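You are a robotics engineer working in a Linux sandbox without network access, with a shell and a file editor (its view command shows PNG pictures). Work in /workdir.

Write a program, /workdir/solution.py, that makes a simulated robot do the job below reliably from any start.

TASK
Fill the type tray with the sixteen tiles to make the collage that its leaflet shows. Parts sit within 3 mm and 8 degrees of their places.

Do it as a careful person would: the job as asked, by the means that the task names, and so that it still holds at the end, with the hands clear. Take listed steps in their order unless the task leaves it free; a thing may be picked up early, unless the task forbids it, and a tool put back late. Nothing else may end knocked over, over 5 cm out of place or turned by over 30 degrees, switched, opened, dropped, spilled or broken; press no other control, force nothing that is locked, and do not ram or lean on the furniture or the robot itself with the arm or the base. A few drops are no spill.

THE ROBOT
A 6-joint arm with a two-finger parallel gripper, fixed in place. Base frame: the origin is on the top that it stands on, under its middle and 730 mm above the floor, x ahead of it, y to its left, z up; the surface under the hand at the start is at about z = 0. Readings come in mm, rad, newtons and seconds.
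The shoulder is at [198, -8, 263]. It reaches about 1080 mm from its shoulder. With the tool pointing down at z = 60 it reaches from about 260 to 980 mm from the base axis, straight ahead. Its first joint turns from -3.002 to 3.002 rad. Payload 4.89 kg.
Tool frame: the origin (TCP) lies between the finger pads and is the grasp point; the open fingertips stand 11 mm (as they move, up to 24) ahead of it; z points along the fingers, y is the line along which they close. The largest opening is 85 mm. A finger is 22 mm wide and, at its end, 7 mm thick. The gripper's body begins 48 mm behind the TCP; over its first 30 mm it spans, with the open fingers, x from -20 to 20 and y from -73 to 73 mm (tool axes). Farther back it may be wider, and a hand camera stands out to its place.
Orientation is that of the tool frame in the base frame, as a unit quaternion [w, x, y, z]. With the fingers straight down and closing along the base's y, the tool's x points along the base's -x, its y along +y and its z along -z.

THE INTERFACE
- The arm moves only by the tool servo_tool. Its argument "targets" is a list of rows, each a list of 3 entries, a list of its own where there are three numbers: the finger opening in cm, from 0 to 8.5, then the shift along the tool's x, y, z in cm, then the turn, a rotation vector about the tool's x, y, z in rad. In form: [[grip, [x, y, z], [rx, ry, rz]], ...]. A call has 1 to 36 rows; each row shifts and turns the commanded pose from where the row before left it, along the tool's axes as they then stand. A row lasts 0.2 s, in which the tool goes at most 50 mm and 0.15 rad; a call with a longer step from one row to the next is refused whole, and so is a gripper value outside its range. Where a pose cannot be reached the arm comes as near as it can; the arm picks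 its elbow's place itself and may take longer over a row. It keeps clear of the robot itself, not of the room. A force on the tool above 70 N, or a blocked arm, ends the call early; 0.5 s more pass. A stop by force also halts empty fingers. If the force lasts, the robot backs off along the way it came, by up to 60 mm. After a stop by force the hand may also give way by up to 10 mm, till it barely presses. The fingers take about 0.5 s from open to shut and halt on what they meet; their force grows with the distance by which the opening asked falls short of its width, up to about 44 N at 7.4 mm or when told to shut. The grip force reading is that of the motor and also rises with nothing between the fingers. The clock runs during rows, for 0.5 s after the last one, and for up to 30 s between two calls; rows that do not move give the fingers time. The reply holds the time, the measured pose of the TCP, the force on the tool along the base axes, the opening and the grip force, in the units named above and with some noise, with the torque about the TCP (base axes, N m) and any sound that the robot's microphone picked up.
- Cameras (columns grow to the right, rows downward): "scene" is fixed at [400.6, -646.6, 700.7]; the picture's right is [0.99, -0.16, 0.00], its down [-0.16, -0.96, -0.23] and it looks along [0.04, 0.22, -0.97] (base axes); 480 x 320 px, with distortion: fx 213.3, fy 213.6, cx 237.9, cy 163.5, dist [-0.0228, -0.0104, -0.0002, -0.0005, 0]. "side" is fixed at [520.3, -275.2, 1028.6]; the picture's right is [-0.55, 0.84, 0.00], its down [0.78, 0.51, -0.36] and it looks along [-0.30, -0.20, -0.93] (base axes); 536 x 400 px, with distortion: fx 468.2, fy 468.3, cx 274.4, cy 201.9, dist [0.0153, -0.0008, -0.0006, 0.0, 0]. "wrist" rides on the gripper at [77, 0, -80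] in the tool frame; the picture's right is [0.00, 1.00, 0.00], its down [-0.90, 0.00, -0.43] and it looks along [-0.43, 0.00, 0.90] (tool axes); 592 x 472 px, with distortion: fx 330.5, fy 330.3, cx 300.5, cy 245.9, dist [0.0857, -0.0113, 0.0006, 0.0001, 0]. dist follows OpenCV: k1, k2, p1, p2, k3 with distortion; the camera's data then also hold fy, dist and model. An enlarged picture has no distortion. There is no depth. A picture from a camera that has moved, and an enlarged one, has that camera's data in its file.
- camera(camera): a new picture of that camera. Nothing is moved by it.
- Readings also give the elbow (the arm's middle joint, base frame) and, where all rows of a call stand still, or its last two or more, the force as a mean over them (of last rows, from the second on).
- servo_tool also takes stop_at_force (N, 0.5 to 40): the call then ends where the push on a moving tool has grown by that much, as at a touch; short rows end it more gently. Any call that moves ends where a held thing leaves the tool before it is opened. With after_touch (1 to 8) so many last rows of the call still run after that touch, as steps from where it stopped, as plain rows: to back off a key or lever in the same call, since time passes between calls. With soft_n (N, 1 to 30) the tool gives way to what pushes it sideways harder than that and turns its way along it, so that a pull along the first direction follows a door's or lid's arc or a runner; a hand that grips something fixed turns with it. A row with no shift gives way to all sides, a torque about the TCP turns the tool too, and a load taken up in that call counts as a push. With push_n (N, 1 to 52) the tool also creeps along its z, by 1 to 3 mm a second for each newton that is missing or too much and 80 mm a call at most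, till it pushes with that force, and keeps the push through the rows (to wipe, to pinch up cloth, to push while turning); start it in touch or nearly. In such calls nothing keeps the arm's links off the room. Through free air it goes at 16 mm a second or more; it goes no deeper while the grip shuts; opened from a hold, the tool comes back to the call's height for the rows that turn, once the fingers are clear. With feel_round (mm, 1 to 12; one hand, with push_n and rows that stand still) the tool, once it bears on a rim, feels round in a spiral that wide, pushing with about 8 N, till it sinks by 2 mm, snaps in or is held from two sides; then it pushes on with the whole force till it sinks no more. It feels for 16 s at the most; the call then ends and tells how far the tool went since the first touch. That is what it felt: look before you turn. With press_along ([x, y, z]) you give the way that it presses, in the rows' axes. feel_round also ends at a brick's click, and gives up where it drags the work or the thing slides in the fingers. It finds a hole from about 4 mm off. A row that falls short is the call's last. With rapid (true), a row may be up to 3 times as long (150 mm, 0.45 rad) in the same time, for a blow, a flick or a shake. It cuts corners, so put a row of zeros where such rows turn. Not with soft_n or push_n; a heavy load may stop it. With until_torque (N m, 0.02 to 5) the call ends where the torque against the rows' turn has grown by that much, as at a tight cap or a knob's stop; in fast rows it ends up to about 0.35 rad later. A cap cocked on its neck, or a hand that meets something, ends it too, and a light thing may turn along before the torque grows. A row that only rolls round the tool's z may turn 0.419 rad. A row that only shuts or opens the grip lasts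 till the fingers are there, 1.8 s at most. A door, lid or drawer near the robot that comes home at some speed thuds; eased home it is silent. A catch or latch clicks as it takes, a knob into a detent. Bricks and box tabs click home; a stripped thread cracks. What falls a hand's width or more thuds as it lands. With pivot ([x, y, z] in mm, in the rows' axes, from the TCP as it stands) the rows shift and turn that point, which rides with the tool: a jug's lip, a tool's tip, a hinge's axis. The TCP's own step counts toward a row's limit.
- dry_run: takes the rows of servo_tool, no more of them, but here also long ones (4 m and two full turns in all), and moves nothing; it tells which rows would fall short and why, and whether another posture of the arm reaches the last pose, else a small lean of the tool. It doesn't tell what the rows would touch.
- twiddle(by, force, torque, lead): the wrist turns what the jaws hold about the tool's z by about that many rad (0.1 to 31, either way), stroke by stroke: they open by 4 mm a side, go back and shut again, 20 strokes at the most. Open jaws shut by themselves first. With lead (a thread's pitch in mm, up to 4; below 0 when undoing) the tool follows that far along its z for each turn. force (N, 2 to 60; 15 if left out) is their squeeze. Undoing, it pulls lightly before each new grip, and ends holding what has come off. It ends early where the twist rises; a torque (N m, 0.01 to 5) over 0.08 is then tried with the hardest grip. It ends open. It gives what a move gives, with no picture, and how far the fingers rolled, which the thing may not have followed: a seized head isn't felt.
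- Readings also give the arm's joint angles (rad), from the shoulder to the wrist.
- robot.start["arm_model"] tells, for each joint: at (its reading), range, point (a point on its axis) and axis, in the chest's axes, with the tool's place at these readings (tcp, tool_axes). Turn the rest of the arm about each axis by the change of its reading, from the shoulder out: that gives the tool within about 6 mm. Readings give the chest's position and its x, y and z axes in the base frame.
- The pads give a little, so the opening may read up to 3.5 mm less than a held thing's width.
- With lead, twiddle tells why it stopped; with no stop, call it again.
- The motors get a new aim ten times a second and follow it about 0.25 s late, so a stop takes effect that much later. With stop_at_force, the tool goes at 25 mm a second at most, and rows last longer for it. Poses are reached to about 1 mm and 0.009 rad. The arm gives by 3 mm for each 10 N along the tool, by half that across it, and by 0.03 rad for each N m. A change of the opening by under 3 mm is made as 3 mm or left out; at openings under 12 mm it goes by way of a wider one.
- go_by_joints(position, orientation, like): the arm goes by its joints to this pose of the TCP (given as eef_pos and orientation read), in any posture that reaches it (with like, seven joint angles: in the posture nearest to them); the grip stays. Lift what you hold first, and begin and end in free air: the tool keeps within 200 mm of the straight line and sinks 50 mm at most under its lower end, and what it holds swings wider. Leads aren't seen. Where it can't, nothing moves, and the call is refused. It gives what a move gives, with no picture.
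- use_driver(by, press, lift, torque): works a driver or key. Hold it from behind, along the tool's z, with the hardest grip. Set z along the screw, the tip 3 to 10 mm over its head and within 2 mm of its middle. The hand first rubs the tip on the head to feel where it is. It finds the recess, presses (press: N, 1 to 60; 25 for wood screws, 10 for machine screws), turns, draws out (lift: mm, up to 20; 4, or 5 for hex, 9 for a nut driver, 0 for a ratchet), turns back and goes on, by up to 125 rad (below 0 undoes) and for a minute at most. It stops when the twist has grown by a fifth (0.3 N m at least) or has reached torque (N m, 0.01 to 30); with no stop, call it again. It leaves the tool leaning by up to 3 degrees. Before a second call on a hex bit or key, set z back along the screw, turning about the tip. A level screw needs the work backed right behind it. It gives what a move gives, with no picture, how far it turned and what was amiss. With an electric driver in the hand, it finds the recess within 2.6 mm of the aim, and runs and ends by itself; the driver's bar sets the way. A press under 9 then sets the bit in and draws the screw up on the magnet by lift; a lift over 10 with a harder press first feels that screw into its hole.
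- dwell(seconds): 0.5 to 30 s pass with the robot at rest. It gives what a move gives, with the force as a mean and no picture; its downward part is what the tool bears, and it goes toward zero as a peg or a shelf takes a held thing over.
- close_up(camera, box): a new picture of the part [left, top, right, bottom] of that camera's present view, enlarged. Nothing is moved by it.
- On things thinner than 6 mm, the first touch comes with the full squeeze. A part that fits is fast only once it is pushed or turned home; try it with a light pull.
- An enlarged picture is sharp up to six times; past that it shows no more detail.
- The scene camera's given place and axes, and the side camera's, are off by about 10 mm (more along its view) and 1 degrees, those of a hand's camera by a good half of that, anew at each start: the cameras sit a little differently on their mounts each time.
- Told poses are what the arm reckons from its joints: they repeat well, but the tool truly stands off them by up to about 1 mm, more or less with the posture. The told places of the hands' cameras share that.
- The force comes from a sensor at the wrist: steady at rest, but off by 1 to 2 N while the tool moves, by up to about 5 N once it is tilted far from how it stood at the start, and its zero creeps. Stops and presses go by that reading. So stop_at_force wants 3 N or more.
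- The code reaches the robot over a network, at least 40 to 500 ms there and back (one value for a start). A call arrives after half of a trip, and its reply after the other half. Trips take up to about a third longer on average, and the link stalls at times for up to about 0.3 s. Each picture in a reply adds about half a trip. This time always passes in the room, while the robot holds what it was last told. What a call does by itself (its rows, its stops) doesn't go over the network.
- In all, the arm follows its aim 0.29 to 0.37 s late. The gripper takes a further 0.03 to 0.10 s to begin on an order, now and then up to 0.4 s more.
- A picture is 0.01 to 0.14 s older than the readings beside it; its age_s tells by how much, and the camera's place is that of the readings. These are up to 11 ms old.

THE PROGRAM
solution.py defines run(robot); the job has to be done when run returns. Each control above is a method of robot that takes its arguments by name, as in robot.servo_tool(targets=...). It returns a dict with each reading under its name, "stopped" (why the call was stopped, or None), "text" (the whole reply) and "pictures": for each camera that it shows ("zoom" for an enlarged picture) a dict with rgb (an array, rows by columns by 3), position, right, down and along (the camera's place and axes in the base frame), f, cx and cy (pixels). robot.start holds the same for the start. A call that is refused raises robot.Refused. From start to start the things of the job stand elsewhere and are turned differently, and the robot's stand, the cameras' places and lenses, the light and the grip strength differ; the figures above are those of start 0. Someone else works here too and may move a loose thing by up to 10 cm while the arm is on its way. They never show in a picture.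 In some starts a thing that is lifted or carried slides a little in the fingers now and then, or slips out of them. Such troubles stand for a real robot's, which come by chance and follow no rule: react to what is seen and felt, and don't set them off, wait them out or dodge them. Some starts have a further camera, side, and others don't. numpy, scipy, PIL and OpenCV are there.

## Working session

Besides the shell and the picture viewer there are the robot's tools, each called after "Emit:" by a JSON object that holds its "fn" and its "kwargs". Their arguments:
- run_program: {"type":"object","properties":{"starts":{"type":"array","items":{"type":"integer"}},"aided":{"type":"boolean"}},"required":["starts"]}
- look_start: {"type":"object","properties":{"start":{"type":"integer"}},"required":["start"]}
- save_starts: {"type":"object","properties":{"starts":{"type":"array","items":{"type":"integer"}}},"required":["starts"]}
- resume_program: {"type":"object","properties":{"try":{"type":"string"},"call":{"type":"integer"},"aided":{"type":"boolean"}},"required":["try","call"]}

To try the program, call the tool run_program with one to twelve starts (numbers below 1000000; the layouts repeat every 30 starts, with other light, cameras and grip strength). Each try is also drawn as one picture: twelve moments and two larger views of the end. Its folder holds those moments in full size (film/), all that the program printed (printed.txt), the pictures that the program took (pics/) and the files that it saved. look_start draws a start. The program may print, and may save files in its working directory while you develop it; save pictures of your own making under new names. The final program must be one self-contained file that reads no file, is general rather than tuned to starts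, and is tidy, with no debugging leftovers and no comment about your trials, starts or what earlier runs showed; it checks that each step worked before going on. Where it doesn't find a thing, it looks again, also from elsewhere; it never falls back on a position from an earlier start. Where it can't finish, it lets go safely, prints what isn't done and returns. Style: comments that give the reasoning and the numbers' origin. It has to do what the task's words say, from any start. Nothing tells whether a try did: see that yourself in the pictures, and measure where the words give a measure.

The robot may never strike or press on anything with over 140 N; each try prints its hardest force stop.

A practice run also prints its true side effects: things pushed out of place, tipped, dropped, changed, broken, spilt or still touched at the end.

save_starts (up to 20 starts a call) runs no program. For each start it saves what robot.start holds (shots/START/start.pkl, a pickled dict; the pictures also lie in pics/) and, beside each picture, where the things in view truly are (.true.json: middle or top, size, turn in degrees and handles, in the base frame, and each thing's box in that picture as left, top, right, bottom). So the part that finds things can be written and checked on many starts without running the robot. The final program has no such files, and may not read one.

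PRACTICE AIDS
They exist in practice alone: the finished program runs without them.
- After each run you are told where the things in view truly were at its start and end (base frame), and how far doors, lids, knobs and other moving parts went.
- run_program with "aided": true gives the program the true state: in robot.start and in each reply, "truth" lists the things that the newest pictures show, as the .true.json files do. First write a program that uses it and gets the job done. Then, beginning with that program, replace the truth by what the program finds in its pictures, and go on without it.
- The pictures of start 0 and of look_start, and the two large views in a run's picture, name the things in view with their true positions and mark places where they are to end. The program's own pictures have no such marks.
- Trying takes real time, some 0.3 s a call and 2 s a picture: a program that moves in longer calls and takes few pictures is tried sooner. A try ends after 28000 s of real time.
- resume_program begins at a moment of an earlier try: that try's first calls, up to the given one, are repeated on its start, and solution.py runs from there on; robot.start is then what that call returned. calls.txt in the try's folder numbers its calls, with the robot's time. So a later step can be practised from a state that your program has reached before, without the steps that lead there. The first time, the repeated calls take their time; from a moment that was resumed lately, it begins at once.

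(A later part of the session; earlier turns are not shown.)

View /workdir/v/a.png

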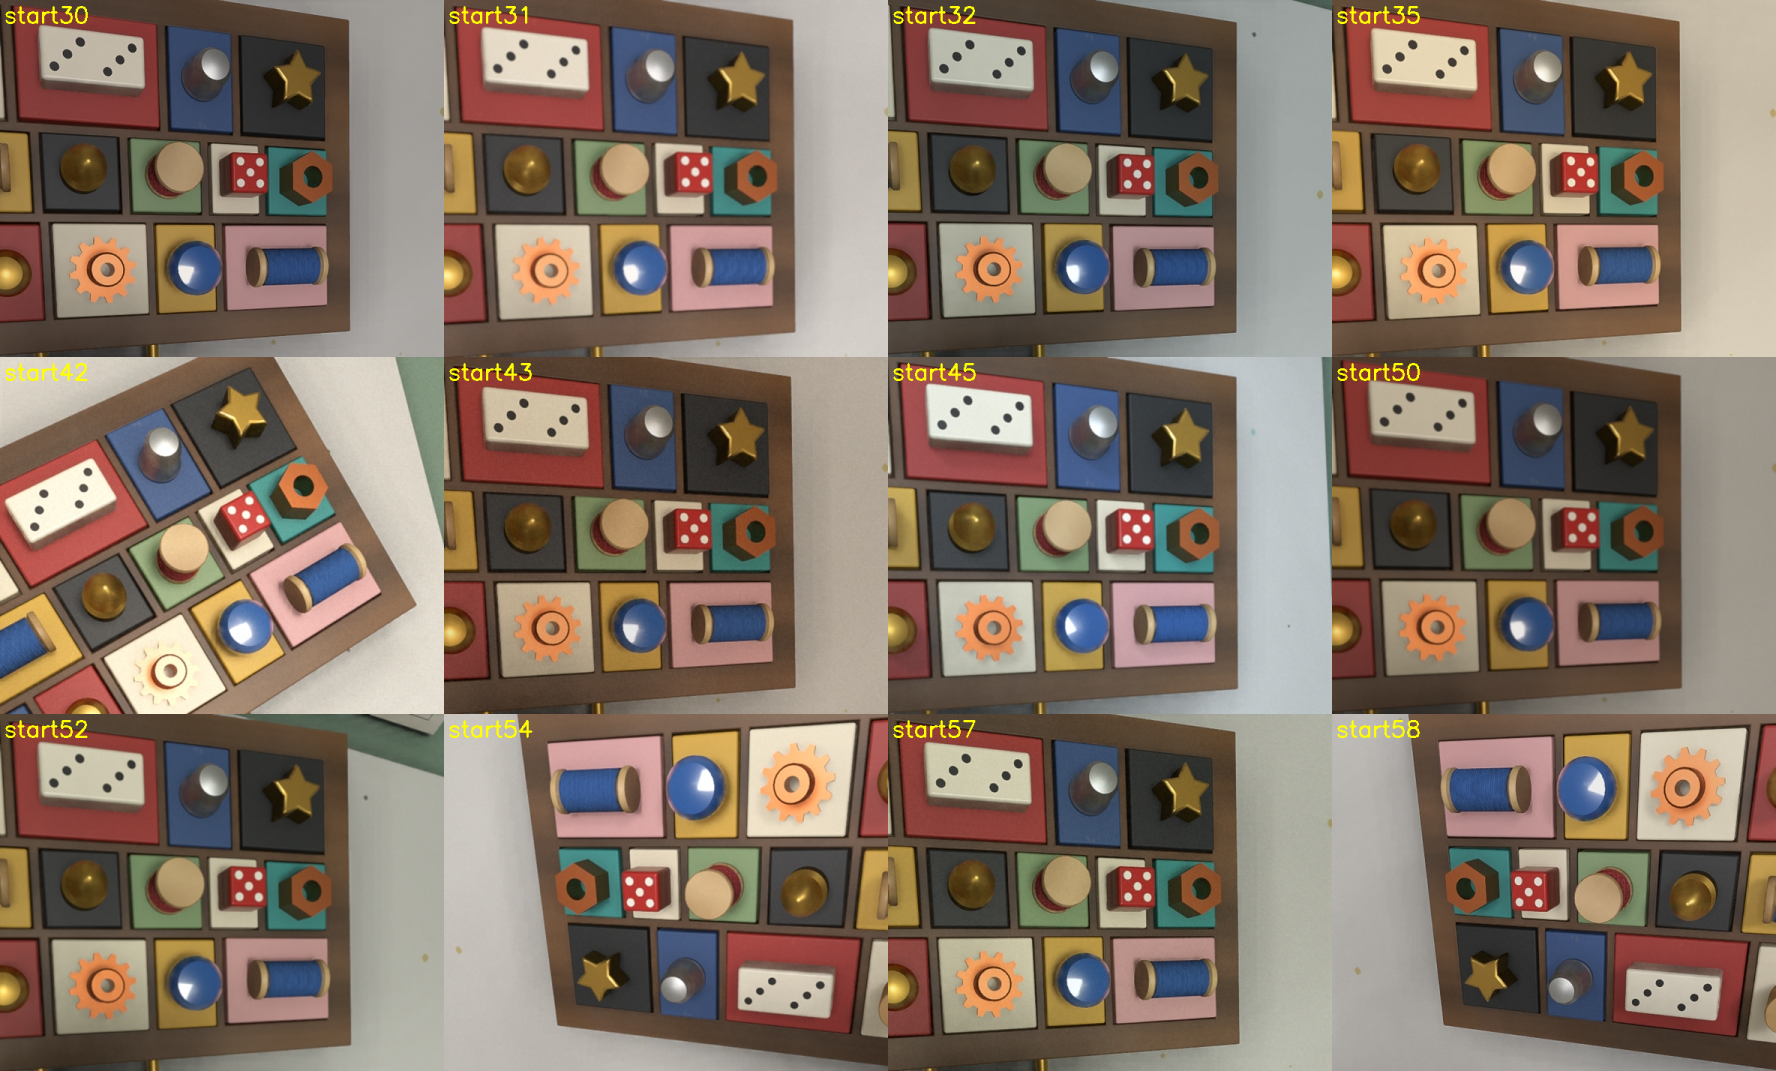

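```bash
cd /workdir && ls && wc src/*.py && cat build.sh && cat src/10_models.py
```

```text
__pycache__
build.sh
cal0.py
cal0_0.5.pkl
cal0_0.pkl
chk.py
col0.py
devlib.py
ed.py
ends.py
fing0.py
geo0.py
overview.py
pics
poses0.pkl
runs
rv.py
sheet.py
shots
solution.py
src
src_dev.py
start0
summ.py
t_bias.py
t_black.py
t_board.py
t_cache.py
t_col.py
t_dbg.py
t_fail.py
t_false.py
t_first.py
t_held.py
t_leaf.py
t_leaf2.py
t_load.py
t_look.py
t_pick.py
t_res.py
t_seek.py
t_sit2.py
t_sits.py
t_survey.py
t_tray.py
t_tray2.py
v
vis0.py
x_dry.py
x_dry2.py
x_dry3.py
x_first.py
  307  1821 12867 src/10_models.py
  435  2924 22155 src/20_vision.py
  273  1716 12878 src/25_room.py
  237  1623 11911 src/30_arm.py
  343  2148 17976 src/40_job.py
  383  2221 18616 src/50_job.py
 1978 12453 96403 total
#!/bin/bash
# build.sh dev [extra.py] | final
cd /workdir; cat src/*.py > solution.py
if [ "$1" = dev ]; then python - "$2" <<'P'
import sys
e=open(sys.argv[1]).read() if sys.argv[1] else ''
open('solution.py','a').write('\n_EXTRA = '+repr(e)+open('src_dev.py').read())
P
fi
python -m py_compile solution.py
"""Fill the type tray with its sixteen tiles, as the leaflet shows them.

The tiles lie flush in pockets with half a millimetre of play a side, so each is
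held by its ornament and lined up by sight:

1. The fixed cameras tell roughly where the work board is. The hand camera is then
   calibrated on the tray, and surveys the board, the leaflet and the tiles.
2. Tile by tile, in the leaflet's order, the hand looks closely, grips, measures
   tile and pocket from one spot above the tray, lowers the tile by feel, lets go
   and looks whether it sits.
3. A tile that lies on its side, or cannot be reached in a way that also suits its
   pocket, is first stood upright on a free spot. One that is gone is sought anew.

Lengths are in mm and angles in rad. A pose is a 4 x 4 matrix.
"""
import copy
import functools
import heapq
import itertools

import cv2
import numpy as np
from numpy.linalg import inv, norm
from scipy.ndimage import percentile_filter
from scipy.optimize import least_squares
from scipy.spatial import ConvexHull
from scipy.spatial.transform import Rotation

# ---------------------------------------------------------------------- geometry

X, Y, Z = np.eye(3)
DEG = np.pi / 180


def turn(vector):
    """The rotation matrix of a rotation vector."""
    return cv2.Rodrigues(np.asarray(vector, float))[0]


def turn_vector(matrix):
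    """The rotation vector of a rotation matrix or of a pose."""
    return Rotation.from_matrix(matrix[:3, :3]).as_rotvec()


def pose_of(place=(0, 0, 0), axes=np.eye(3)):
    pose = np.eye(4)
    pose[:3, :3], pose[:3, 3] = axes, place
    return pose


def spun(vector):
    """The pose that only turns, by a rotation vector."""
    return pose_of(axes=turn(vector))


def nudge(six):
    """The pose of a shift and a rotation vector, given as six numbers."""
    return pose_of(six[:3], turn(six[3:]))


def shifted(pose, by):
    """A pose moved along the base axes."""
    return pose_of(by) @ pose


def apply(pose, points):
    return points @ pose[:3, :3].T + pose[:3, 3]


def unit(vectors):
    return vectors / (norm(vectors, axis=-1, keepdims=True) + 1e-12)


def gap(a, b):
    """The distance and the angle between two poses."""
    return norm(a[:3, 3] - b[:3, 3]), norm(turn_vector(inv(a) @ b))


def near(a, b, distance, degrees):
    apart, angle = gap(a, b)
    return apart < distance and angle < degrees * DEG


def tilt(pose):
    """How far a pose's z stands off the vertical."""
    return np.arccos(np.clip(pose[2, 2], -1, 1))


def grid(*ranges):
    return np.stack(np.meshgrid(*ranges, indexing="ij"), -1).reshape(-1, len(ranges)).astype(float)


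def box(width, depth, low, high):
    """The corners of a box that is centred on the z axis."""
    return grid((-width / 2, width / 2), (-depth / 2, depth / 2), (low, high))


def polar(radius, angle):
    return radius * np.cos(angle), radius * np.sin(angle)


def prism(outline, low, high):
    return np.array([(x, y, z) for x, y in outline for z in (low, high)])


def lathe(*profile):
    """Points on a body of revolution about z, from pairs of radius and height."""
    return np.array([(*polar(r, a * DEG), z) for r, z in profile for a in range(0, 360, 12)])


# ------------------------------------------------------------ the things of the job

# Colours as log(red / green), log(blue / green) and log brightness, each less that
# of the white work board. Measured like this they don't depend on light or camera.
COLOURS = {
    "board": (0.0, 0.0, -0.1), "table": (-0.16, -0.105, -0.55), "tray": (0.22, -0.19, -0.9),
    "teal": (-0.67, -0.03, -0.7), "cream": (0.04, -0.115, -0.2), "red": (0.86, -0.06, -1.0),
    "blue": (-0.29, 0.37, -0.85), "black": (-0.01, 0.013, -1.13), "pink": (0.27, 0.0, -0.3),
    "yellow": (0.21, -0.72, -0.45), "green": (-0.16, -0.28, -0.55), "brass": (0.23, -0.77, -0.9),
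    "wood": (0.2, -0.35, -0.5), "ivory": (0.03, -0.075, -0.15), "steel": (-0.02, 0.0, -0.6),
    "copper": (0.54, -0.5, -0.8), "azure": (-0.43, 0.48, -0.75),
}
BACKGROUND = ("board", "table", "tray")

# The leaflet's steps 2 to 4: the rows from the back of the tray to its handle, each
# with its depth and its tiles from left to right with their pockets' widths.
COLLAGE = (
    (44, (("teal cog", 44), ("cream cork", 30), ("red domino", 58), ("blue thimble", 30),
          ("black star", 44))),
    (32, (("pink knob", 32), ("yellow bobbin", 50), ("black finial", 32), ("green reel", 32),
          ("cream die", 24), ("teal nut", 32))),
    (40, (("blue domino", 56), ("red thimble", 28), ("cream cog", 40), ("yellow knob", 28),
          ("pink bobbin", 54))),
)
ORNAMENT_COLOURS = {
    "teal cog": "brass", "cream cog": "copper", "blue thimble": "steel", "red thimble": "brass",
    "pink knob": "ivory", "yellow knob": "azure",
}

# Sizes of the things themselves, measured in enlarged pictures and by touch. The
# tray's frame lies in the middle of its rim, with x to the right and y away from the
# handle; a tile's frame lies in the middle of its underside, turned as in the leaflet.
TRAY_SIZE, HANDLE_SIZE = (250, 152), (54, 19)
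TRAY_HEIGHT, TRAY_FRAME, DIVIDER, POCKET_DEPTH = 25, 14, 4, 10
TILE_THICKNESS, TILE_PLAY, EDGE_RADIUS = 12, 1.0, 0.6
BOARD_SIZE, BOARD_TOP, WALL_GAP = (738, 327), 12, 215
RIM = BOARD_TOP + TRAY_HEIGHT
LEAFLET_SIZE, LEAFLET_LEAN, LEAFLET_STAND = (423, 315), 28 * DEG, 190


def ornament(name):
    """An ornament's convex parts as (points, colour), the directions in which the
    jaws can close on it (degrees from the tile's x) and the fingertips' height."""
    kind, own, top = name.split()[1], ORNAMENT_COLOURS.get(name), TILE_THICKNESS
    any_way, square = range(0, 180, 15), (0, 90)
    if kind == "cog":  # held by the hub, above the teeth
        return [(lathe((13, top), (13, 16)), own),
                (lathe((7, 16), (7, 27.3), (6.3, 28)), own)], any_way, 18.5
    if kind == "cork":
        return [(lathe((7.9, top), (9.5, 32.5)), "wood")], any_way, 16
    if kind == "domino":
        return [(box(39.6, 19.6, top, 26), "ivory")], square, 15
    if kind == "thimble":
        return [(lathe((9.5, top), (9.5, 14.5)), own),
                (lathe((9, 14.5), (7.5, 30), (5.6, 32.9)), own)], any_way, 16.5
    if kind == "star":  # one pad on a point, the other on the two points opposite
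        arms = [((0, 0), polar(6.6, a - 36 * DEG), polar(12.4, a), polar(6.6, a + 36 * DEG))
                for a in np.arange(90, 450, 72) * DEG]
        return [(prism(arm, top, 27), "brass") for arm in arms], range(18, 180, 36), 15
    if kind == "knob":
        return [(lathe((7.5, top), (5, 19)), own),
                (lathe((5, 19), (11.5, 20.5), (11.5, 27.7), (9, 32)), own)], any_way, 16
    if kind == "bobbin":  # lies along x
        spool = (((8.75, -17), (8.75, -13.5), "wood"), ((8.3, -13.5), (8.3, 13.5), "azure"),
                 ((8.75, 13.5), (8.75, 17), "wood"))
        return [(lathe(a, b)[:, [2, 0, 1]] + 21.6 * Z, c) for a, b, c in spool], square, 15
    if kind == "finial":
        return [(lathe((8.8, top), (8.8, 21.5), (5, 24.5)), "brass"),
                (lathe((5, 24.5), (8, 29.5), (6, 34.4), (0.5, 39)), "brass")], any_way, 15
    if kind == "reel":
        return [(lathe((10, top), (10, 15)), "wood"), (lathe((9.3, 15), (9.3, 31.5)), "red"),
                (lathe((10, 31.5), (10, 34.5)), "wood")], any_way, 16
    if kind == "die":
        return [(box(16.6, 16.6, top, 29.3), "red")], square, 15
    hexagon = [polar(11.55, a * DEG) for a in range(30, 390, 60)]
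    return [(prism(hexagon, top, 27), "copper")], (0, 60, 120), 15


class Tile:
    """A tile's shape, its seat in the tray and what is known of its whereabouts."""

    def __init__(self, name, pocket):
        x, y, width, depth = pocket
        self.name, self.pocket = name, pocket
        self.size = np.array([width - TILE_PLAY, depth - TILE_PLAY, TILE_THICKNESS])
        self.seat = pose_of((x, y, -POCKET_DEPTH))
        parts, self.jaw_angles, self.tip_height = ornament(name)
        self.colour = name.split()[0]
        self.parts = [(box(*self.size[:2], 0, TILE_THICKNESS), self.colour)] + parts
        self.points = np.vstack([points for points, _ in self.parts])
        self.height = self.points[:, 2].max()
        self.middle = Z * self.height * 0.4
        self.radius = norm(self.points - self.middle, axis=1).max()
        # In how many ways the base fits its pocket, and how many of them look like
        # the leaflet: the star must point away from the handle, the nut's corners too.
        self.fits = 4 if width == depth else 2
        self.symmetry = {"star": 1, "nut": 2}.get(name.split()[1], self.fits)
        self.pose = None
        self.seated = False

    def alike(self):
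        """The turns about its own z that leave the tile looking the same."""
        return [spun(Z * 2 * np.pi * k / self.symmetry) for k in range(self.symmetry)]

    def nearest(self, pose, other, ways=None):
        """The one of a pose's look-alikes, or of so many turns of it, that is nearest another."""
        ways = ways or self.symmetry
        return min((pose @ spun(Z * 2 * np.pi * k / ways) for k in range(ways)),
                   key=lambda turned: gap(turned, other)[1])

    def sunk(self):
        """The tile as it shows when it is down in a pocket."""
        tile = copy.copy(self)
        base = box(*self.size[:2], POCKET_DEPTH - 0.8, TILE_THICKNESS)  # a little shows in the gap
        tile.parts = [(base, self.colour)] + self.parts[1:]
        tile.points = np.vstack([points for points, _ in tile.parts])
        return tile

    def hung(self):
        """The poses, from its seat, of a tile that has stayed on the rim: all round, or with one side."""
        poses = [pose_of(Z * POCKET_DEPTH)]
        for side in (X, Y, -X, -Y):
            width = abs(side @ self.size)
            pivot = pose_of(side * width / 2 + Z * POCKET_DEPTH)
            poses.append(pivot @ spun(np.cross(Z, side) * np.arcsin(POCKET_DEPTH / width)) @ inv(pivot))
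        return poses

    def centre(self, pose=None):
        return apply(self.pose if pose is None else pose, self.middle)


def make_tiles():
    """The tiles in the order of the leaflet's parts lists: row by row, right to left."""
    tiles, back = [], TRAY_SIZE[1] / 2 - TRAY_FRAME
    for depth, row in COLLAGE:
        right = TRAY_SIZE[0] / 2 - TRAY_FRAME
        for name, width in reversed(row):
            tiles.append(Tile(name, (right - width / 2, back - depth / 2, width, depth)))
            right -= width + DIVIDER
        back -= depth + DIVIDER
    return tiles


# --------------------------------------------------------------------- the robot

# The hand camera as it is told in the tool's frame; its true place is calibrated.
TOLD_MOUNT = pose_of((77, 0, -80), np.array([Y, -unit(np.array([0.903, 0, 0.43])),
                                             unit(np.array([-0.43, 0, 0.903]))]).T)
WIDE_OPEN = 85
FOOT_PLATE = (-150, -217, 0), (148, 217, 100)  # its lowest and highest corner


def tip_reach(opening):
    """How far the fingertips stand ahead of the TCP: 11 mm open, 24 mm shut."""
    return 24.2 - 13.4 * (opening / WIDE_OPEN) ** 2.35


def finger_boxes(opening):
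    """The fingers as boxes (lowest and highest corner) in the tool's frame: the thin
    end, the thicker shank and the knuckle, as the hand camera shows them."""
    tip, inner = tip_reach(opening), opening / 2
    one = (((-11, inner, tip - 10), (11, inner + 7, tip)),
           ((-11, inner, tip - 42), (11, inner + 12.5, tip - 10)),
           ((-19, inner, -48), (19, min(inner + 38, 73), tip - 42)))
    other = [((x0, -y1, z0), (x1, -y0, z1)) for (x0, y0, z0), (x1, y1, z1) in one]
    return np.array([*one, *other])


def skin(low, high, spacing):
    """Points all over the faces of a box."""
    points = grid(*(np.linspace(a, b, int((b - a) / spacing) + 2) for a, b in zip(low, high)))
    return points[(np.isclose(points, low) | np.isclose(points, high)).any(axis=1)]


# The gripper's body, the wrist behind it, and the camera with its bracket.
HAND_BODY = np.vstack([skin((-20, -62, -78), (20, 62, -48), 18),
                       lathe(*((42, z) for z in range(-190, -77, 28)))[::2],
                       skin((40, -24, -118), (100, 24, -66), 18)])


def balls(points, radius):
    return np.column_stack([points, np.full(len(points), radius)])


@functools.lru_cache(maxsize=256)
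def hand_balls(opening):
    """Balls all over the hand, in the tool's frame. Where they lie far apart or the
    shape is unsure, their radius makes up for it."""
    fingers = [balls(skin(low, high, 4), 0) if high[2] > -12 else balls(skin(low, high, 12), 3)
               for low, high in finger_boxes(opening)]
    return np.vstack([*fingers, balls(HAND_BODY, 8)])


def moved(pose, some_balls):
    return np.column_stack([apply(pose, some_balls[:, :3]), some_balls[:, 3]])
```

```bash
cd /workdir && cat src/20_vision.py
```

```text
# ---------------------------------------------------------------------- pictures


def log_colour(rgb):
    logs = np.log(rgb.astype(np.float32) + 4)
    red, green, blue = logs[..., 0], logs[..., 1], logs[..., 2]
    return np.stack([red - green, blue - green, (red + green + blue) / 3], -1)


def sample(image, pixels):
    """An image's values at these pixels (an array of rows of pairs); 0 outside it."""
    pixels = np.clip(pixels, -99, 9999).astype(np.float32)
    return cv2.remap(image, pixels[..., 0], pixels[..., 1], cv2.INTER_LINEAR)


def paint(image, pixels, value):
    """Fill the convex hull of these pixels, which are kept to a sixteenth."""
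    corners = np.round(np.clip(pixels, -4000, 4000) * 16).astype(np.int32)
    cv2.fillConvexPoly(image, cv2.convexHull(corners), value, shift=4)


class View:
    """A picture together with its camera's pose and lens."""

    def __init__(self, picture, pose=None, white=None):
        self.rgb = picture["rgb"]
        self.shape = self.rgb.shape[:2]
        axes = np.array([picture["right"], picture["down"], picture["along"]]).T
        self.pose = pose_of(picture["position"], axes) if pose is None else pose
        self.focus = np.array([picture["f"], picture.get("fy", picture["f"])])
        self.centre = np.array([picture["cx"], picture["cy"]]) - 0.5  # told from the pixels' edge
        self.lens = np.array(picture.get("dist", np.zeros(5)), float)
        self.white = white
        self.open = np.ones(self.shape, np.uint8)  # where nothing known is in the way
        # The square root evens out the grain between dark and bright things.
        self.tones = cv2.GaussianBlur(np.sqrt(self.rgb.astype(np.float32) + 8), (0, 0), 0.7)
        self.colours = log_colour(cv2.resize(cv2.blur(self.rgb, (2, 2), anchor=(0, 0)), None,
                                             fx=0.5, fy=0.5, interpolation=cv2.INTER_NEAREST))
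        self.known = {}

    @property
    def eye(self):
        return self.pose[:3, 3]

    def project(self, points):
        """The pixels of points in the base frame; far outside if they are not ahead."""
        local = (points - self.eye) @ self.pose[:3, :3]
        depth = np.maximum(local[..., 2], 1)
        x, y = np.clip(local[..., 0] / depth, -2, 2), np.clip(local[..., 1] / depth, -2, 2)
        k1, k2, p1, p2, _ = self.lens
        r2 = np.minimum(x * x + y * y, 2.5)
        radial = 1 + r2 * (k1 + r2 * k2)
        bent = np.stack([x * radial + 2 * p1 * x * y + p2 * (r2 + 2 * x * x),
                         y * radial + 2 * p2 * x * y + p1 * (r2 + 2 * y * y)], -1)
        return bent * self.focus + self.centre

    def on_level(self, pixel, height):
        """The point at this height that a pixel of an enlarged picture shows."""
        ray = self.pose[:3, :3] @ np.append((pixel - self.centre) / self.focus, 1)
        return self.eye + ray * (height - self.eye[2]) / ray[2]

    def scale(self, point):
        """Pixels to the millimetre at a point."""
        return self.focus[0] / max((point - self.eye) @ self.pose[:3, 2], 1)

    def sees(self, points):
        return sample(self.open, self.project(points)[None])[0] > 0

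    def cover(self, points, margin=0.0):
        """Mark a convex thing as being in the way, with a margin round it."""
        mask = np.zeros(self.shape, np.uint8)
        paint(mask, self.project(points), 1)
        size = 2 * int(margin * self.scale(points.mean(axis=0))) + 1
        self.open[cv2.dilate(mask, np.ones((size, size), np.uint8)) > 0] = 0

    def middle_scale(self):
        """Pixels to the millimetre on the board, in the middle of the picture."""
        return self.scale(self.on_level(np.array(self.shape[::-1]) / 2, BOARD_TOP))

    def evened(self):
        """The colours less the board's, with the pools of light and the arm's shadow taken out.
        The light is told by the background's brightness within 45 mm, which no tile fills."""
        seen = self.colours - self.white.astype(np.float32)
        shrink = 2 / (9 * self.middle_scale())
        coarse = cv2.resize(seen, None, fx=shrink, fy=shrink, interpolation=cv2.INTER_AREA)
        grounds = np.array([COLOURS[name] for name in BACKGROUND])
        ground = norm(coarse[:, :, None, :2] - grounds[:, :2], axis=-1).argmin(axis=-1)
        light = percentile_filter(coarse[..., 2] - grounds[ground, 2], 60, size=11)
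        seen[..., 2] -= cv2.resize(light, seen.shape[1::-1])
        return seen

    def likeness(self, colour):
        """How well each pixel matches a colour, from 0 to 1, at half the resolution.

        Shade changes the brightness a lot and the hue hardly; sheen brightens a colour
        and pales it. Dark pixels are noisier; black and steel mirror what is beside them.
        """
        if colour not in self.known:
            hue, level = np.array(COLOURS[colour][:2], np.float32), COLOURS[colour][2]
            seen = self.evened
            strength, bright = float(norm(hue)), seen[..., 2] - level
            palest = {"ivory": 0.0, "cream": np.clip(1.1 - 2 * bright, 0.3, 0.8)}.get(
                colour, 0.45 if strength > 0.25 else 0.8)
            share = np.clip(seen[..., :2] @ hue / (strength ** 2 + 1e-6), palest, 1.2)
            spread = 0.02 + 0.08 * strength + 1.0 * np.exp(-self.colours[..., 2])
            spread += 0.04 * (colour == "black") * (bright < -0.27) + 0.08 * (colour == "steel")
            off = ((seen[..., :2] - share[..., None] * hue) ** 2).sum(-1) / spread ** 2
            off += (np.maximum(bright - 0.35, 0) / 0.16) ** 2 * (colour in ("black", "tray"))
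            shade = {"board": 0.35, "black": 9}.get(colour, 0.7)
            off += (np.minimum(bright + shade, 0) / 0.22) ** 2
            self.known[colour] = np.exp(-off / 2).astype(np.float16)
        return self.known[colour].astype(np.float32)

    def evidence(self, colour):
        """1 where only this colour matches, 0 where the background does too, else -1."""
        rivals = np.max([self.likeness(c) for c in BACKGROUND if c != colour], axis=0)
        votes = self.likeness(colour) * (2 - rivals) - 1
        return votes * self.open[::2, ::2][:votes.shape[0], :votes.shape[1]]

    def votes(self, colour, pixels):
        return sample(self.evidence(colour), (pixels - 0.5) / 2)

    def not_green(self, points):
        """-1 where the view shows the green table at these points, else 1; 0 if unseen.
        A camera's colour cast trades red against blue and leaves this measure alone."""
        pixels = self.project(points)
        green = -sample(self.colours, (pixels - 0.5) / 2)[..., :2].mean(axis=-1)
        return np.clip((0.075 - green) / 0.04, -1, 1) * sample(self.open, pixels)


# ------------------------------------------------------- fitting shapes to pictures


class Edges:
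    """Points on a thing's edges, in its own frame.

    Each has the edge's direction, a direction that points out of the thing, the
    colour just inside (None along a crease) and a weight.
    """

    def __init__(self):
        self.rows = []

    def add_line(self, start, end, outward, colour, weight=1.0, spacing=2.0, margin=0.0):
        length = norm(end - start)
        along = (end - start) / (length + 1e-9)
        count = max(1, round((length - 2 * margin) / spacing))
        for k in range(count):
            point = start + along * (margin + (length - 2 * margin) * (k + 0.5) / count)
            self.rows.append((point, along, outward, colour, weight * min(1, length / spacing)))

    def add_rectangle(self, centre, width, depth, colour, outward=1, weight=1.0):
        for out, along, reach, length in ((X, Y, width, depth), (-X, Y, width, depth),
                                          (Y, X, depth, width), (-Y, X, depth, width)):
            middle = centre + out * reach / 2
            self.add_line(middle - along * length / 2, middle + along * length / 2,
                          out * outward, colour, weight, spacing=4, margin=2)

    def keep(self, test):
        """Keep the points for which test(points, outward directions) holds."""
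        if self.rows:
            points, _, outward, _, _ = self.arrays()
            self.rows = list(itertools.compress(self.rows, test(points, outward)))
        return self

    def arrays(self):
        return [np.array(column) for column in zip(*self.rows)]


def find_edges(view, pose, edges, reach, by_colour):
    """Seek each edge point within `reach` across its edge, in one picture.

    by_colour finds where the inner colour ends, which is sure but rough; else the
    steepest change is taken, to a fraction of a pixel. Returns the points, the normals
    of the planes through the eye and the edges found, the weights, and which were found.
    """
    points, along, outward, colours, weights = edges.arrays()
    points, along, outward = apply(pose, points), along @ pose[:3, :3].T, outward @ pose[:3, :3].T
    across = unit(np.cross(along, points - view.eye))
    across *= np.sign((across * outward).sum(1, keepdims=True) + 1e-9)
    pixel = 1 / view.scale(points.mean(axis=0))
    reach = max(reach, 2 * pixel)
    step = max(pixel / 2, reach / 14)
    offsets = np.arange(-int(reach / step) - 3, int(reach / step) + 4) * step
    lines = points[:, None] + across[:, None] * offsets[:, None]
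    pixels = view.project(lines)
    seen = (sample(view.open, pixels[:, [0, len(offsets) // 2, -1]]) > 0).all(axis=1)
    if by_colour:
        strength = np.zeros(pixels.shape[:2], np.float32)
        for colour in set(colours) - {None}:
            votes = view.votes(colour, pixels[colours == colour])
            votes -= votes.mean(axis=1, keepdims=True)
            strength[colours == colour] = (votes.cumsum(axis=1) - votes / 2) / len(offsets)
        strength, least = strength[:, 1:-1], 0.06
    else:
        side = (view.project(points + along * max(pixel * 1.5, 0.3)) - view.project(points))[:, None]
        tones = sum(sample(view.tones, pixels + side * k) for k in (-1, -0.5, 0, 0.5, 1)) / 5
        strength, least = norm(tones[:, 2:] - tones[:, :-2], axis=2), 0.12
    offsets = offsets[1:-1]
    best = (strength * np.exp(-0.5 * (offsets / reach) ** 2))[:, 1:-1].argmax(axis=1) + 1
    before, peak, after = (strength[np.arange(len(best)), best + k] for k in (-1, 0, 1))
    found = seen & (peak > least) & (peak >= before) & (peak >= after)
    offset = offsets[best] + step * np.clip(
        (before - after) / (2 * (before - 2 * peak + after) - 1e-9), -1, 1)
    normals = unit(np.cross(along, points + across * offset[:, None] - view.eye))
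    return points, normals, weights * seen, found


def align(view, pose, outline, stages, stiffness=None):
    """Move a pose until the thing's edges lie on those in the picture.

    outline(view, pose) gives the Edges; stages lists (reach, by_colour); stiffness
    ties the six degrees of freedom, along the thing's axes, to the first pose.
    Returns the pose and the share of the visible edges that were found in place.
    """
    first, support = pose, 0.0
    stiffness = np.array([0.01] * 3 + [3] * 3 if stiffness is None else stiffness, float)
    for reach, by_colour in stages:
        edges = outline(view, pose)
        if len(edges.rows) < 12:
            return pose, 0.0
        points, normals, weights, found = find_edges(view, pose, edges, reach, by_colour)
        own = apply(inv(pose), points)
        pixel = 1 / view.scale(points.mean(axis=0))
        for tolerance in np.maximum(reach * np.array([0.6, 0.4, 0.25, 0.15]), 0.6 * pixel):
            misses = ((apply(pose, own) - view.eye) * normals).sum(axis=1)
            local = normals @ pose[:3, :3]
            slopes = np.hstack([local, np.cross(own, local)])
            trust = weights * found / (1 + (misses / tolerance) ** 2) ** 2
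            drift = np.append((inv(first) @ pose)[:3, 3], turn_vector(inv(first) @ pose))
            pose = pose @ nudge(-np.linalg.solve(
                slopes.T * trust @ slopes + np.diag(stiffness),
                slopes.T @ (trust * misses) + stiffness * drift))
        misses = ((apply(pose, own) - view.eye) * normals).sum(axis=1)
        in_place = found & (np.abs(misses) < max(0.35, 0.8 * pixel))
        support = (weights * in_place).sum() / max(weights.sum(), 15)
    return pose, support


# ------------------------------------------------------------------ seeing a tile

# The base's outline is the surest guide. The ornaments' shapes are known less well, and
# the sheen on a rounded crease shifts it by up to half a millimetre.
ORNAMENT_WEIGHT, CREASE_WEIGHT = 0.3, 0.2


def back_to_front(tile, eye):
    """The tile's parts in painting order for an eye given in the tile's frame. They
    are stacked along z, or lie side by side at one height."""
    middles = [(points.min(axis=0) + points.max(axis=0)) / 2 for points, _ in tile.parts]
    return sorted(range(len(middles)), reverse=True,
                  key=lambda k: (round(abs(middles[k][2] - eye[2])), norm(middles[k] - eye)))


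def draw_tile(tile, view, pose, zoom, border=4):
    """A small picture of the tile, `zoom` times the view's scale, that holds each
    part's number (-1 off the tile); and the view's pixel at its top left corner."""
    pixels = view.project(apply(pose, tile.points))
    corner = pixels.min(axis=0) - border / zoom
    width, height = ((pixels.max(axis=0) - corner) * zoom + border + 1).astype(int)
    labels = np.full((height, width), -1, np.int16)
    parts = np.split((pixels - corner) * zoom, np.cumsum([len(p) for p, _ in tile.parts]))
    for k in back_to_front(tile, apply(inv(pose), view.eye)):
        paint(labels, parts[k], k)
    return labels, corner


def tile_edges(tile, view, pose):
    """The outlines of a tile's parts and the creases of its base that the view sees."""
    eye = apply(inv(pose), view.eye)
    zoom = 4 / view.scale(tile.centre(pose))
    labels, corner = draw_tile(tile, view, pose, zoom)
    order = back_to_front(tile, eye)
    rank = np.append(np.argsort(order), -1)
    names = np.array([colour for _, colour in tile.parts] + [""])

    def label_at(points):
        spots = np.round((view.project(apply(pose, points)) - corner) * zoom).astype(int)
        return labels[tuple(np.clip(spots[:, ::-1], 0, np.array(labels.shape) - 1).T)]

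    found = Edges()
    for k, (points, colour) in enumerate(tile.parts):
        edges = Edges()
        if k == 0:
            add_base_edges(edges, tile, eye)
        else:
            hull = cv2.convexHull(view.project(apply(pose, points)).astype(np.float32),
                                  returnPoints=False)[:, 0]
            for a, b in zip(points[hull], points[np.roll(hull, -1)]):
                out = unit(np.cross(b - a, eye - a))
                out *= np.sign(out @ (a - points.mean(axis=0)))
                rounding = out * 0.45 * (abs(out[2]) > 0.4)  # at the ornaments' tops and feet
                edges.add_line(a - rounding, b - rounding, out, colour, ORNAMENT_WEIGHT)

        def visible(spots, outward):
            beyond = label_at(spots + outward * 0.8)
            return (label_at(spots - outward * 0.6) == k) & (
                (beyond == k) | (rank[beyond] < rank[k]) & (names[beyond] != colour))

        found.rows += edges.keep(visible).rows
    return found


def add_base_edges(edges, tile, eye):
    """The twelve edges of the base are rounded: an outline lies where the line of
    sight touches the rounding, a crease half way round it."""
    corners, colour = tile.parts[0]
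    middle, half = corners.mean(axis=0), np.ptp(corners, axis=0) / 2 - EDGE_RADIUS
    for axis, sign_a, sign_b in itertools.product(range(3), (-1, 1), (-1, 1)):
        along, a, b = np.roll(np.eye(3), -axis, axis=0) * [[1], [sign_a], [sign_b]]
        spot = middle + (a + b) * half
        sight = unit(eye - spot)
        facing = sorted([sight @ a, sight @ b])
        if facing[1] < 0 or 0 < facing[0] < 0.12:  # hidden, or too near an outline to tell
            continue
        out = unit(a + b) if facing[0] > 0 else unit(np.cross(along, sight))
        out = out * np.sign(out @ (a + b))
        spot = spot + out * EDGE_RADIUS
        kind = (None, CREASE_WEIGHT) if facing[0] > 0 else (colour, 1.0)
        edges.add_line(spot - along * half, spot + along * half, out, *kind, margin=0.7)


def colour_match(tile, view, pose):
    """How well the colours agree, from 0 to 1, on the base and on the ornament; and how
    much of the base's colour goes on 1.5 to 4 mm past the outline, as on a larger thing."""
    zoom = 2 / view.scale(tile.centre(pose))
    labels, corner = draw_tile(tile, view, pose, zoom, border=9)
    rows, columns = np.indices(labels.shape)
    pixels = np.dstack([columns, rows]) / zoom + corner
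    seen = sample(view.open, pixels) > 0
    match = np.zeros(labels.shape)
    for k, (_, colour) in enumerate(tile.parts):
        match += (labels == k) * sample(view.likeness(colour), (pixels - 0.5) / 2)
    # A part that is hardly seen counts as half a match.
    base, top = ((match[part & seen].sum() + 20) / ((part & seen).sum() + 40)
                 for part in (labels == 0, labels > 0))
    away = cv2.distanceTransform((labels < 0).astype(np.uint8), cv2.DIST_L2, 3)
    ring = seen & (away > 3) & (away < 8)
    return base, top, (view.votes(tile.colour, pixels)[ring] > 0.3).sum() / (ring.sum() + 40)


class Sighting:
    """A tile's pose as fitted to a picture, and how much it can be believed."""

    def __init__(self, tile, view, pose, stages, stiffness=None):
        self.pose, self.support = align(view, pose, lambda *at: tile_edges(tile, *at),
                                        stages, stiffness)
        self.shown = view.sees(apply(self.pose, tile.points)).mean()
        self.base, self.top, self.spill = colour_match(tile, view, self.pose)
        # To compare poses of one tile. Edges count less: a pocket's rim can pass for them.
        self.agreement = 0.4 * self.support + self.base + self.top
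        self.quality = (self.support * np.sqrt(self.base) * min(1.0, self.top + 0.35)
                        * max(0.0, 1 - 1.5 * self.spill))


ROUGH = ((6, True), (4, True), (2.5, True), (1.5, False), (1, False))
FINE = ((1.5, False), (0.8, False), (0.5, False))


def attitudes(tile):
    """The ways a tile can lie, 15 degrees apart: upright, aslant on an edge or
    another thing, on a side or tipped onto its ornament, and upside down."""
    spins = [turn(Z * a * DEG) for a in range(0, 360 // tile.fits, 15)]
    leans = [turn(np.append(polar(24 * DEG, a * DEG), 0)) for a in range(0, 360, 60)]
    upright = [lean @ spin for lean in [np.eye(3), *leans] for spin in spins]
    fallen = [turn(Z * heading * DEG) @ turn(X * angle * DEG) @ turn(Z * side * DEG)
              for heading in range(0, 360, 15) for angle in (65, 95, 118)
              for side in range(0, 360 // tile.fits, 90)]
    return upright + fallen + [spin @ turn(X * np.pi) for spin in spins]


def match_tile(tile, view, centre, spread, options):
    """Slide the tile's picture, in each of these attitudes, over the view's colour
    evidence within `spread` of a centre. Returns the poses found, best first."""
    zoom = 0.7 / view.scale(centre)  # 0.7 pixels to the mm resolve the narrowest rims
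    half = int((1.25 * tile.radius + spread) * 0.7) + 6
    origin = view.project(centre) - half / zoom
    rows, columns = np.indices((2 * half, 2 * half))
    pixels = np.dstack([columns, rows]) / zoom + origin
    names = np.array([colour for _, colour in tile.parts] + [""])
    blur = max(0.3, 0.2 / zoom)
    votes = {colour: sample(cv2.GaussianBlur(view.evidence(colour), (0, 0), blur), (pixels - 0.5) / 2)
             for colour in names[:-1]}
    found = []
    for axes in options:
        pose = pose_of(centre - axes @ tile.middle, axes)
        labels, corner = draw_tile(tile, view, pose, zoom)
        if max(labels.shape) >= 2 * half:
            continue
        scores = sum(cv2.matchTemplate(image, (names[labels] == colour).astype(np.float32),
                                       cv2.TM_CCORR) for colour, image in votes.items())
        _, score, _, spot = cv2.minMaxLoc(scores)
        pixel = view.project(centre) + origin + np.array(spot) / zoom - corner
        found.append((score, shifted(pose, view.on_level(pixel, centre[2]) - centre)))
    return [pose for _, pose in sorted(found, key=lambda pair: -pair[0])]


def turned_ways(tile, view, pose, stiffness=None):
    """A Sighting for each turn of a tile that leaves its base alike but not its ornament."""
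    return [Sighting(tile, view, pose @ spun(Z * 2 * np.pi * k / tile.fits), FINE, stiffness)
            for k in range(tile.fits // tile.symmetry)]


def seek_tile(tile, view, centre, spread, options, worth=lambda sighting: sighting.quality):
    """The Sighting of a tile near a centre that is worth most, in any of these attitudes."""
    unlike = []
    for pose in match_tile(tile, view, centre, spread, options):
        if len(unlike) < 5 and all(gap(tile.nearest(pose, other), other)[1] > 28 * DEG
                                   for other in unlike):
            unlike.append(pose)
    best = max((Sighting(tile, view, pose, ROUGH) for pose in unlike), key=worth)
    return max(turned_ways(tile, view, best.pose), key=lambda way: way.agreement)


def likely_spots(tile, view, count=2):
    """Where a view shows the most of a tile's base colour next to its ornament's."""
    size = view.middle_scale() / 2

    def amount(colours, window):
        votes = np.max([view.evidence(colour) for colour in colours], axis=0)
        votes = cv2.erode(np.clip(votes + 0.3, 0, 1) * (votes != 0), np.ones((2, 2), np.uint8))
        return cv2.GaussianBlur(votes, (0, 0), window * size)

    base = amount([tile.colour], 12)
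    score = np.minimum(base, 0.3) * (amount({c for _, c in tile.parts[1:]}, 9) + 0.08) + base * 0.01
    spots = []
    for _ in range(count):
        _, _, _, spot = cv2.minMaxLoc(score)
        if base[spot[::-1]] > 0.05:
            spots.append((score[spot[::-1]], view.on_level(np.array(spot) * 2.0, 26)))
        cv2.circle(score, spot, int(32 * size), 0, -1)
    return spots
```

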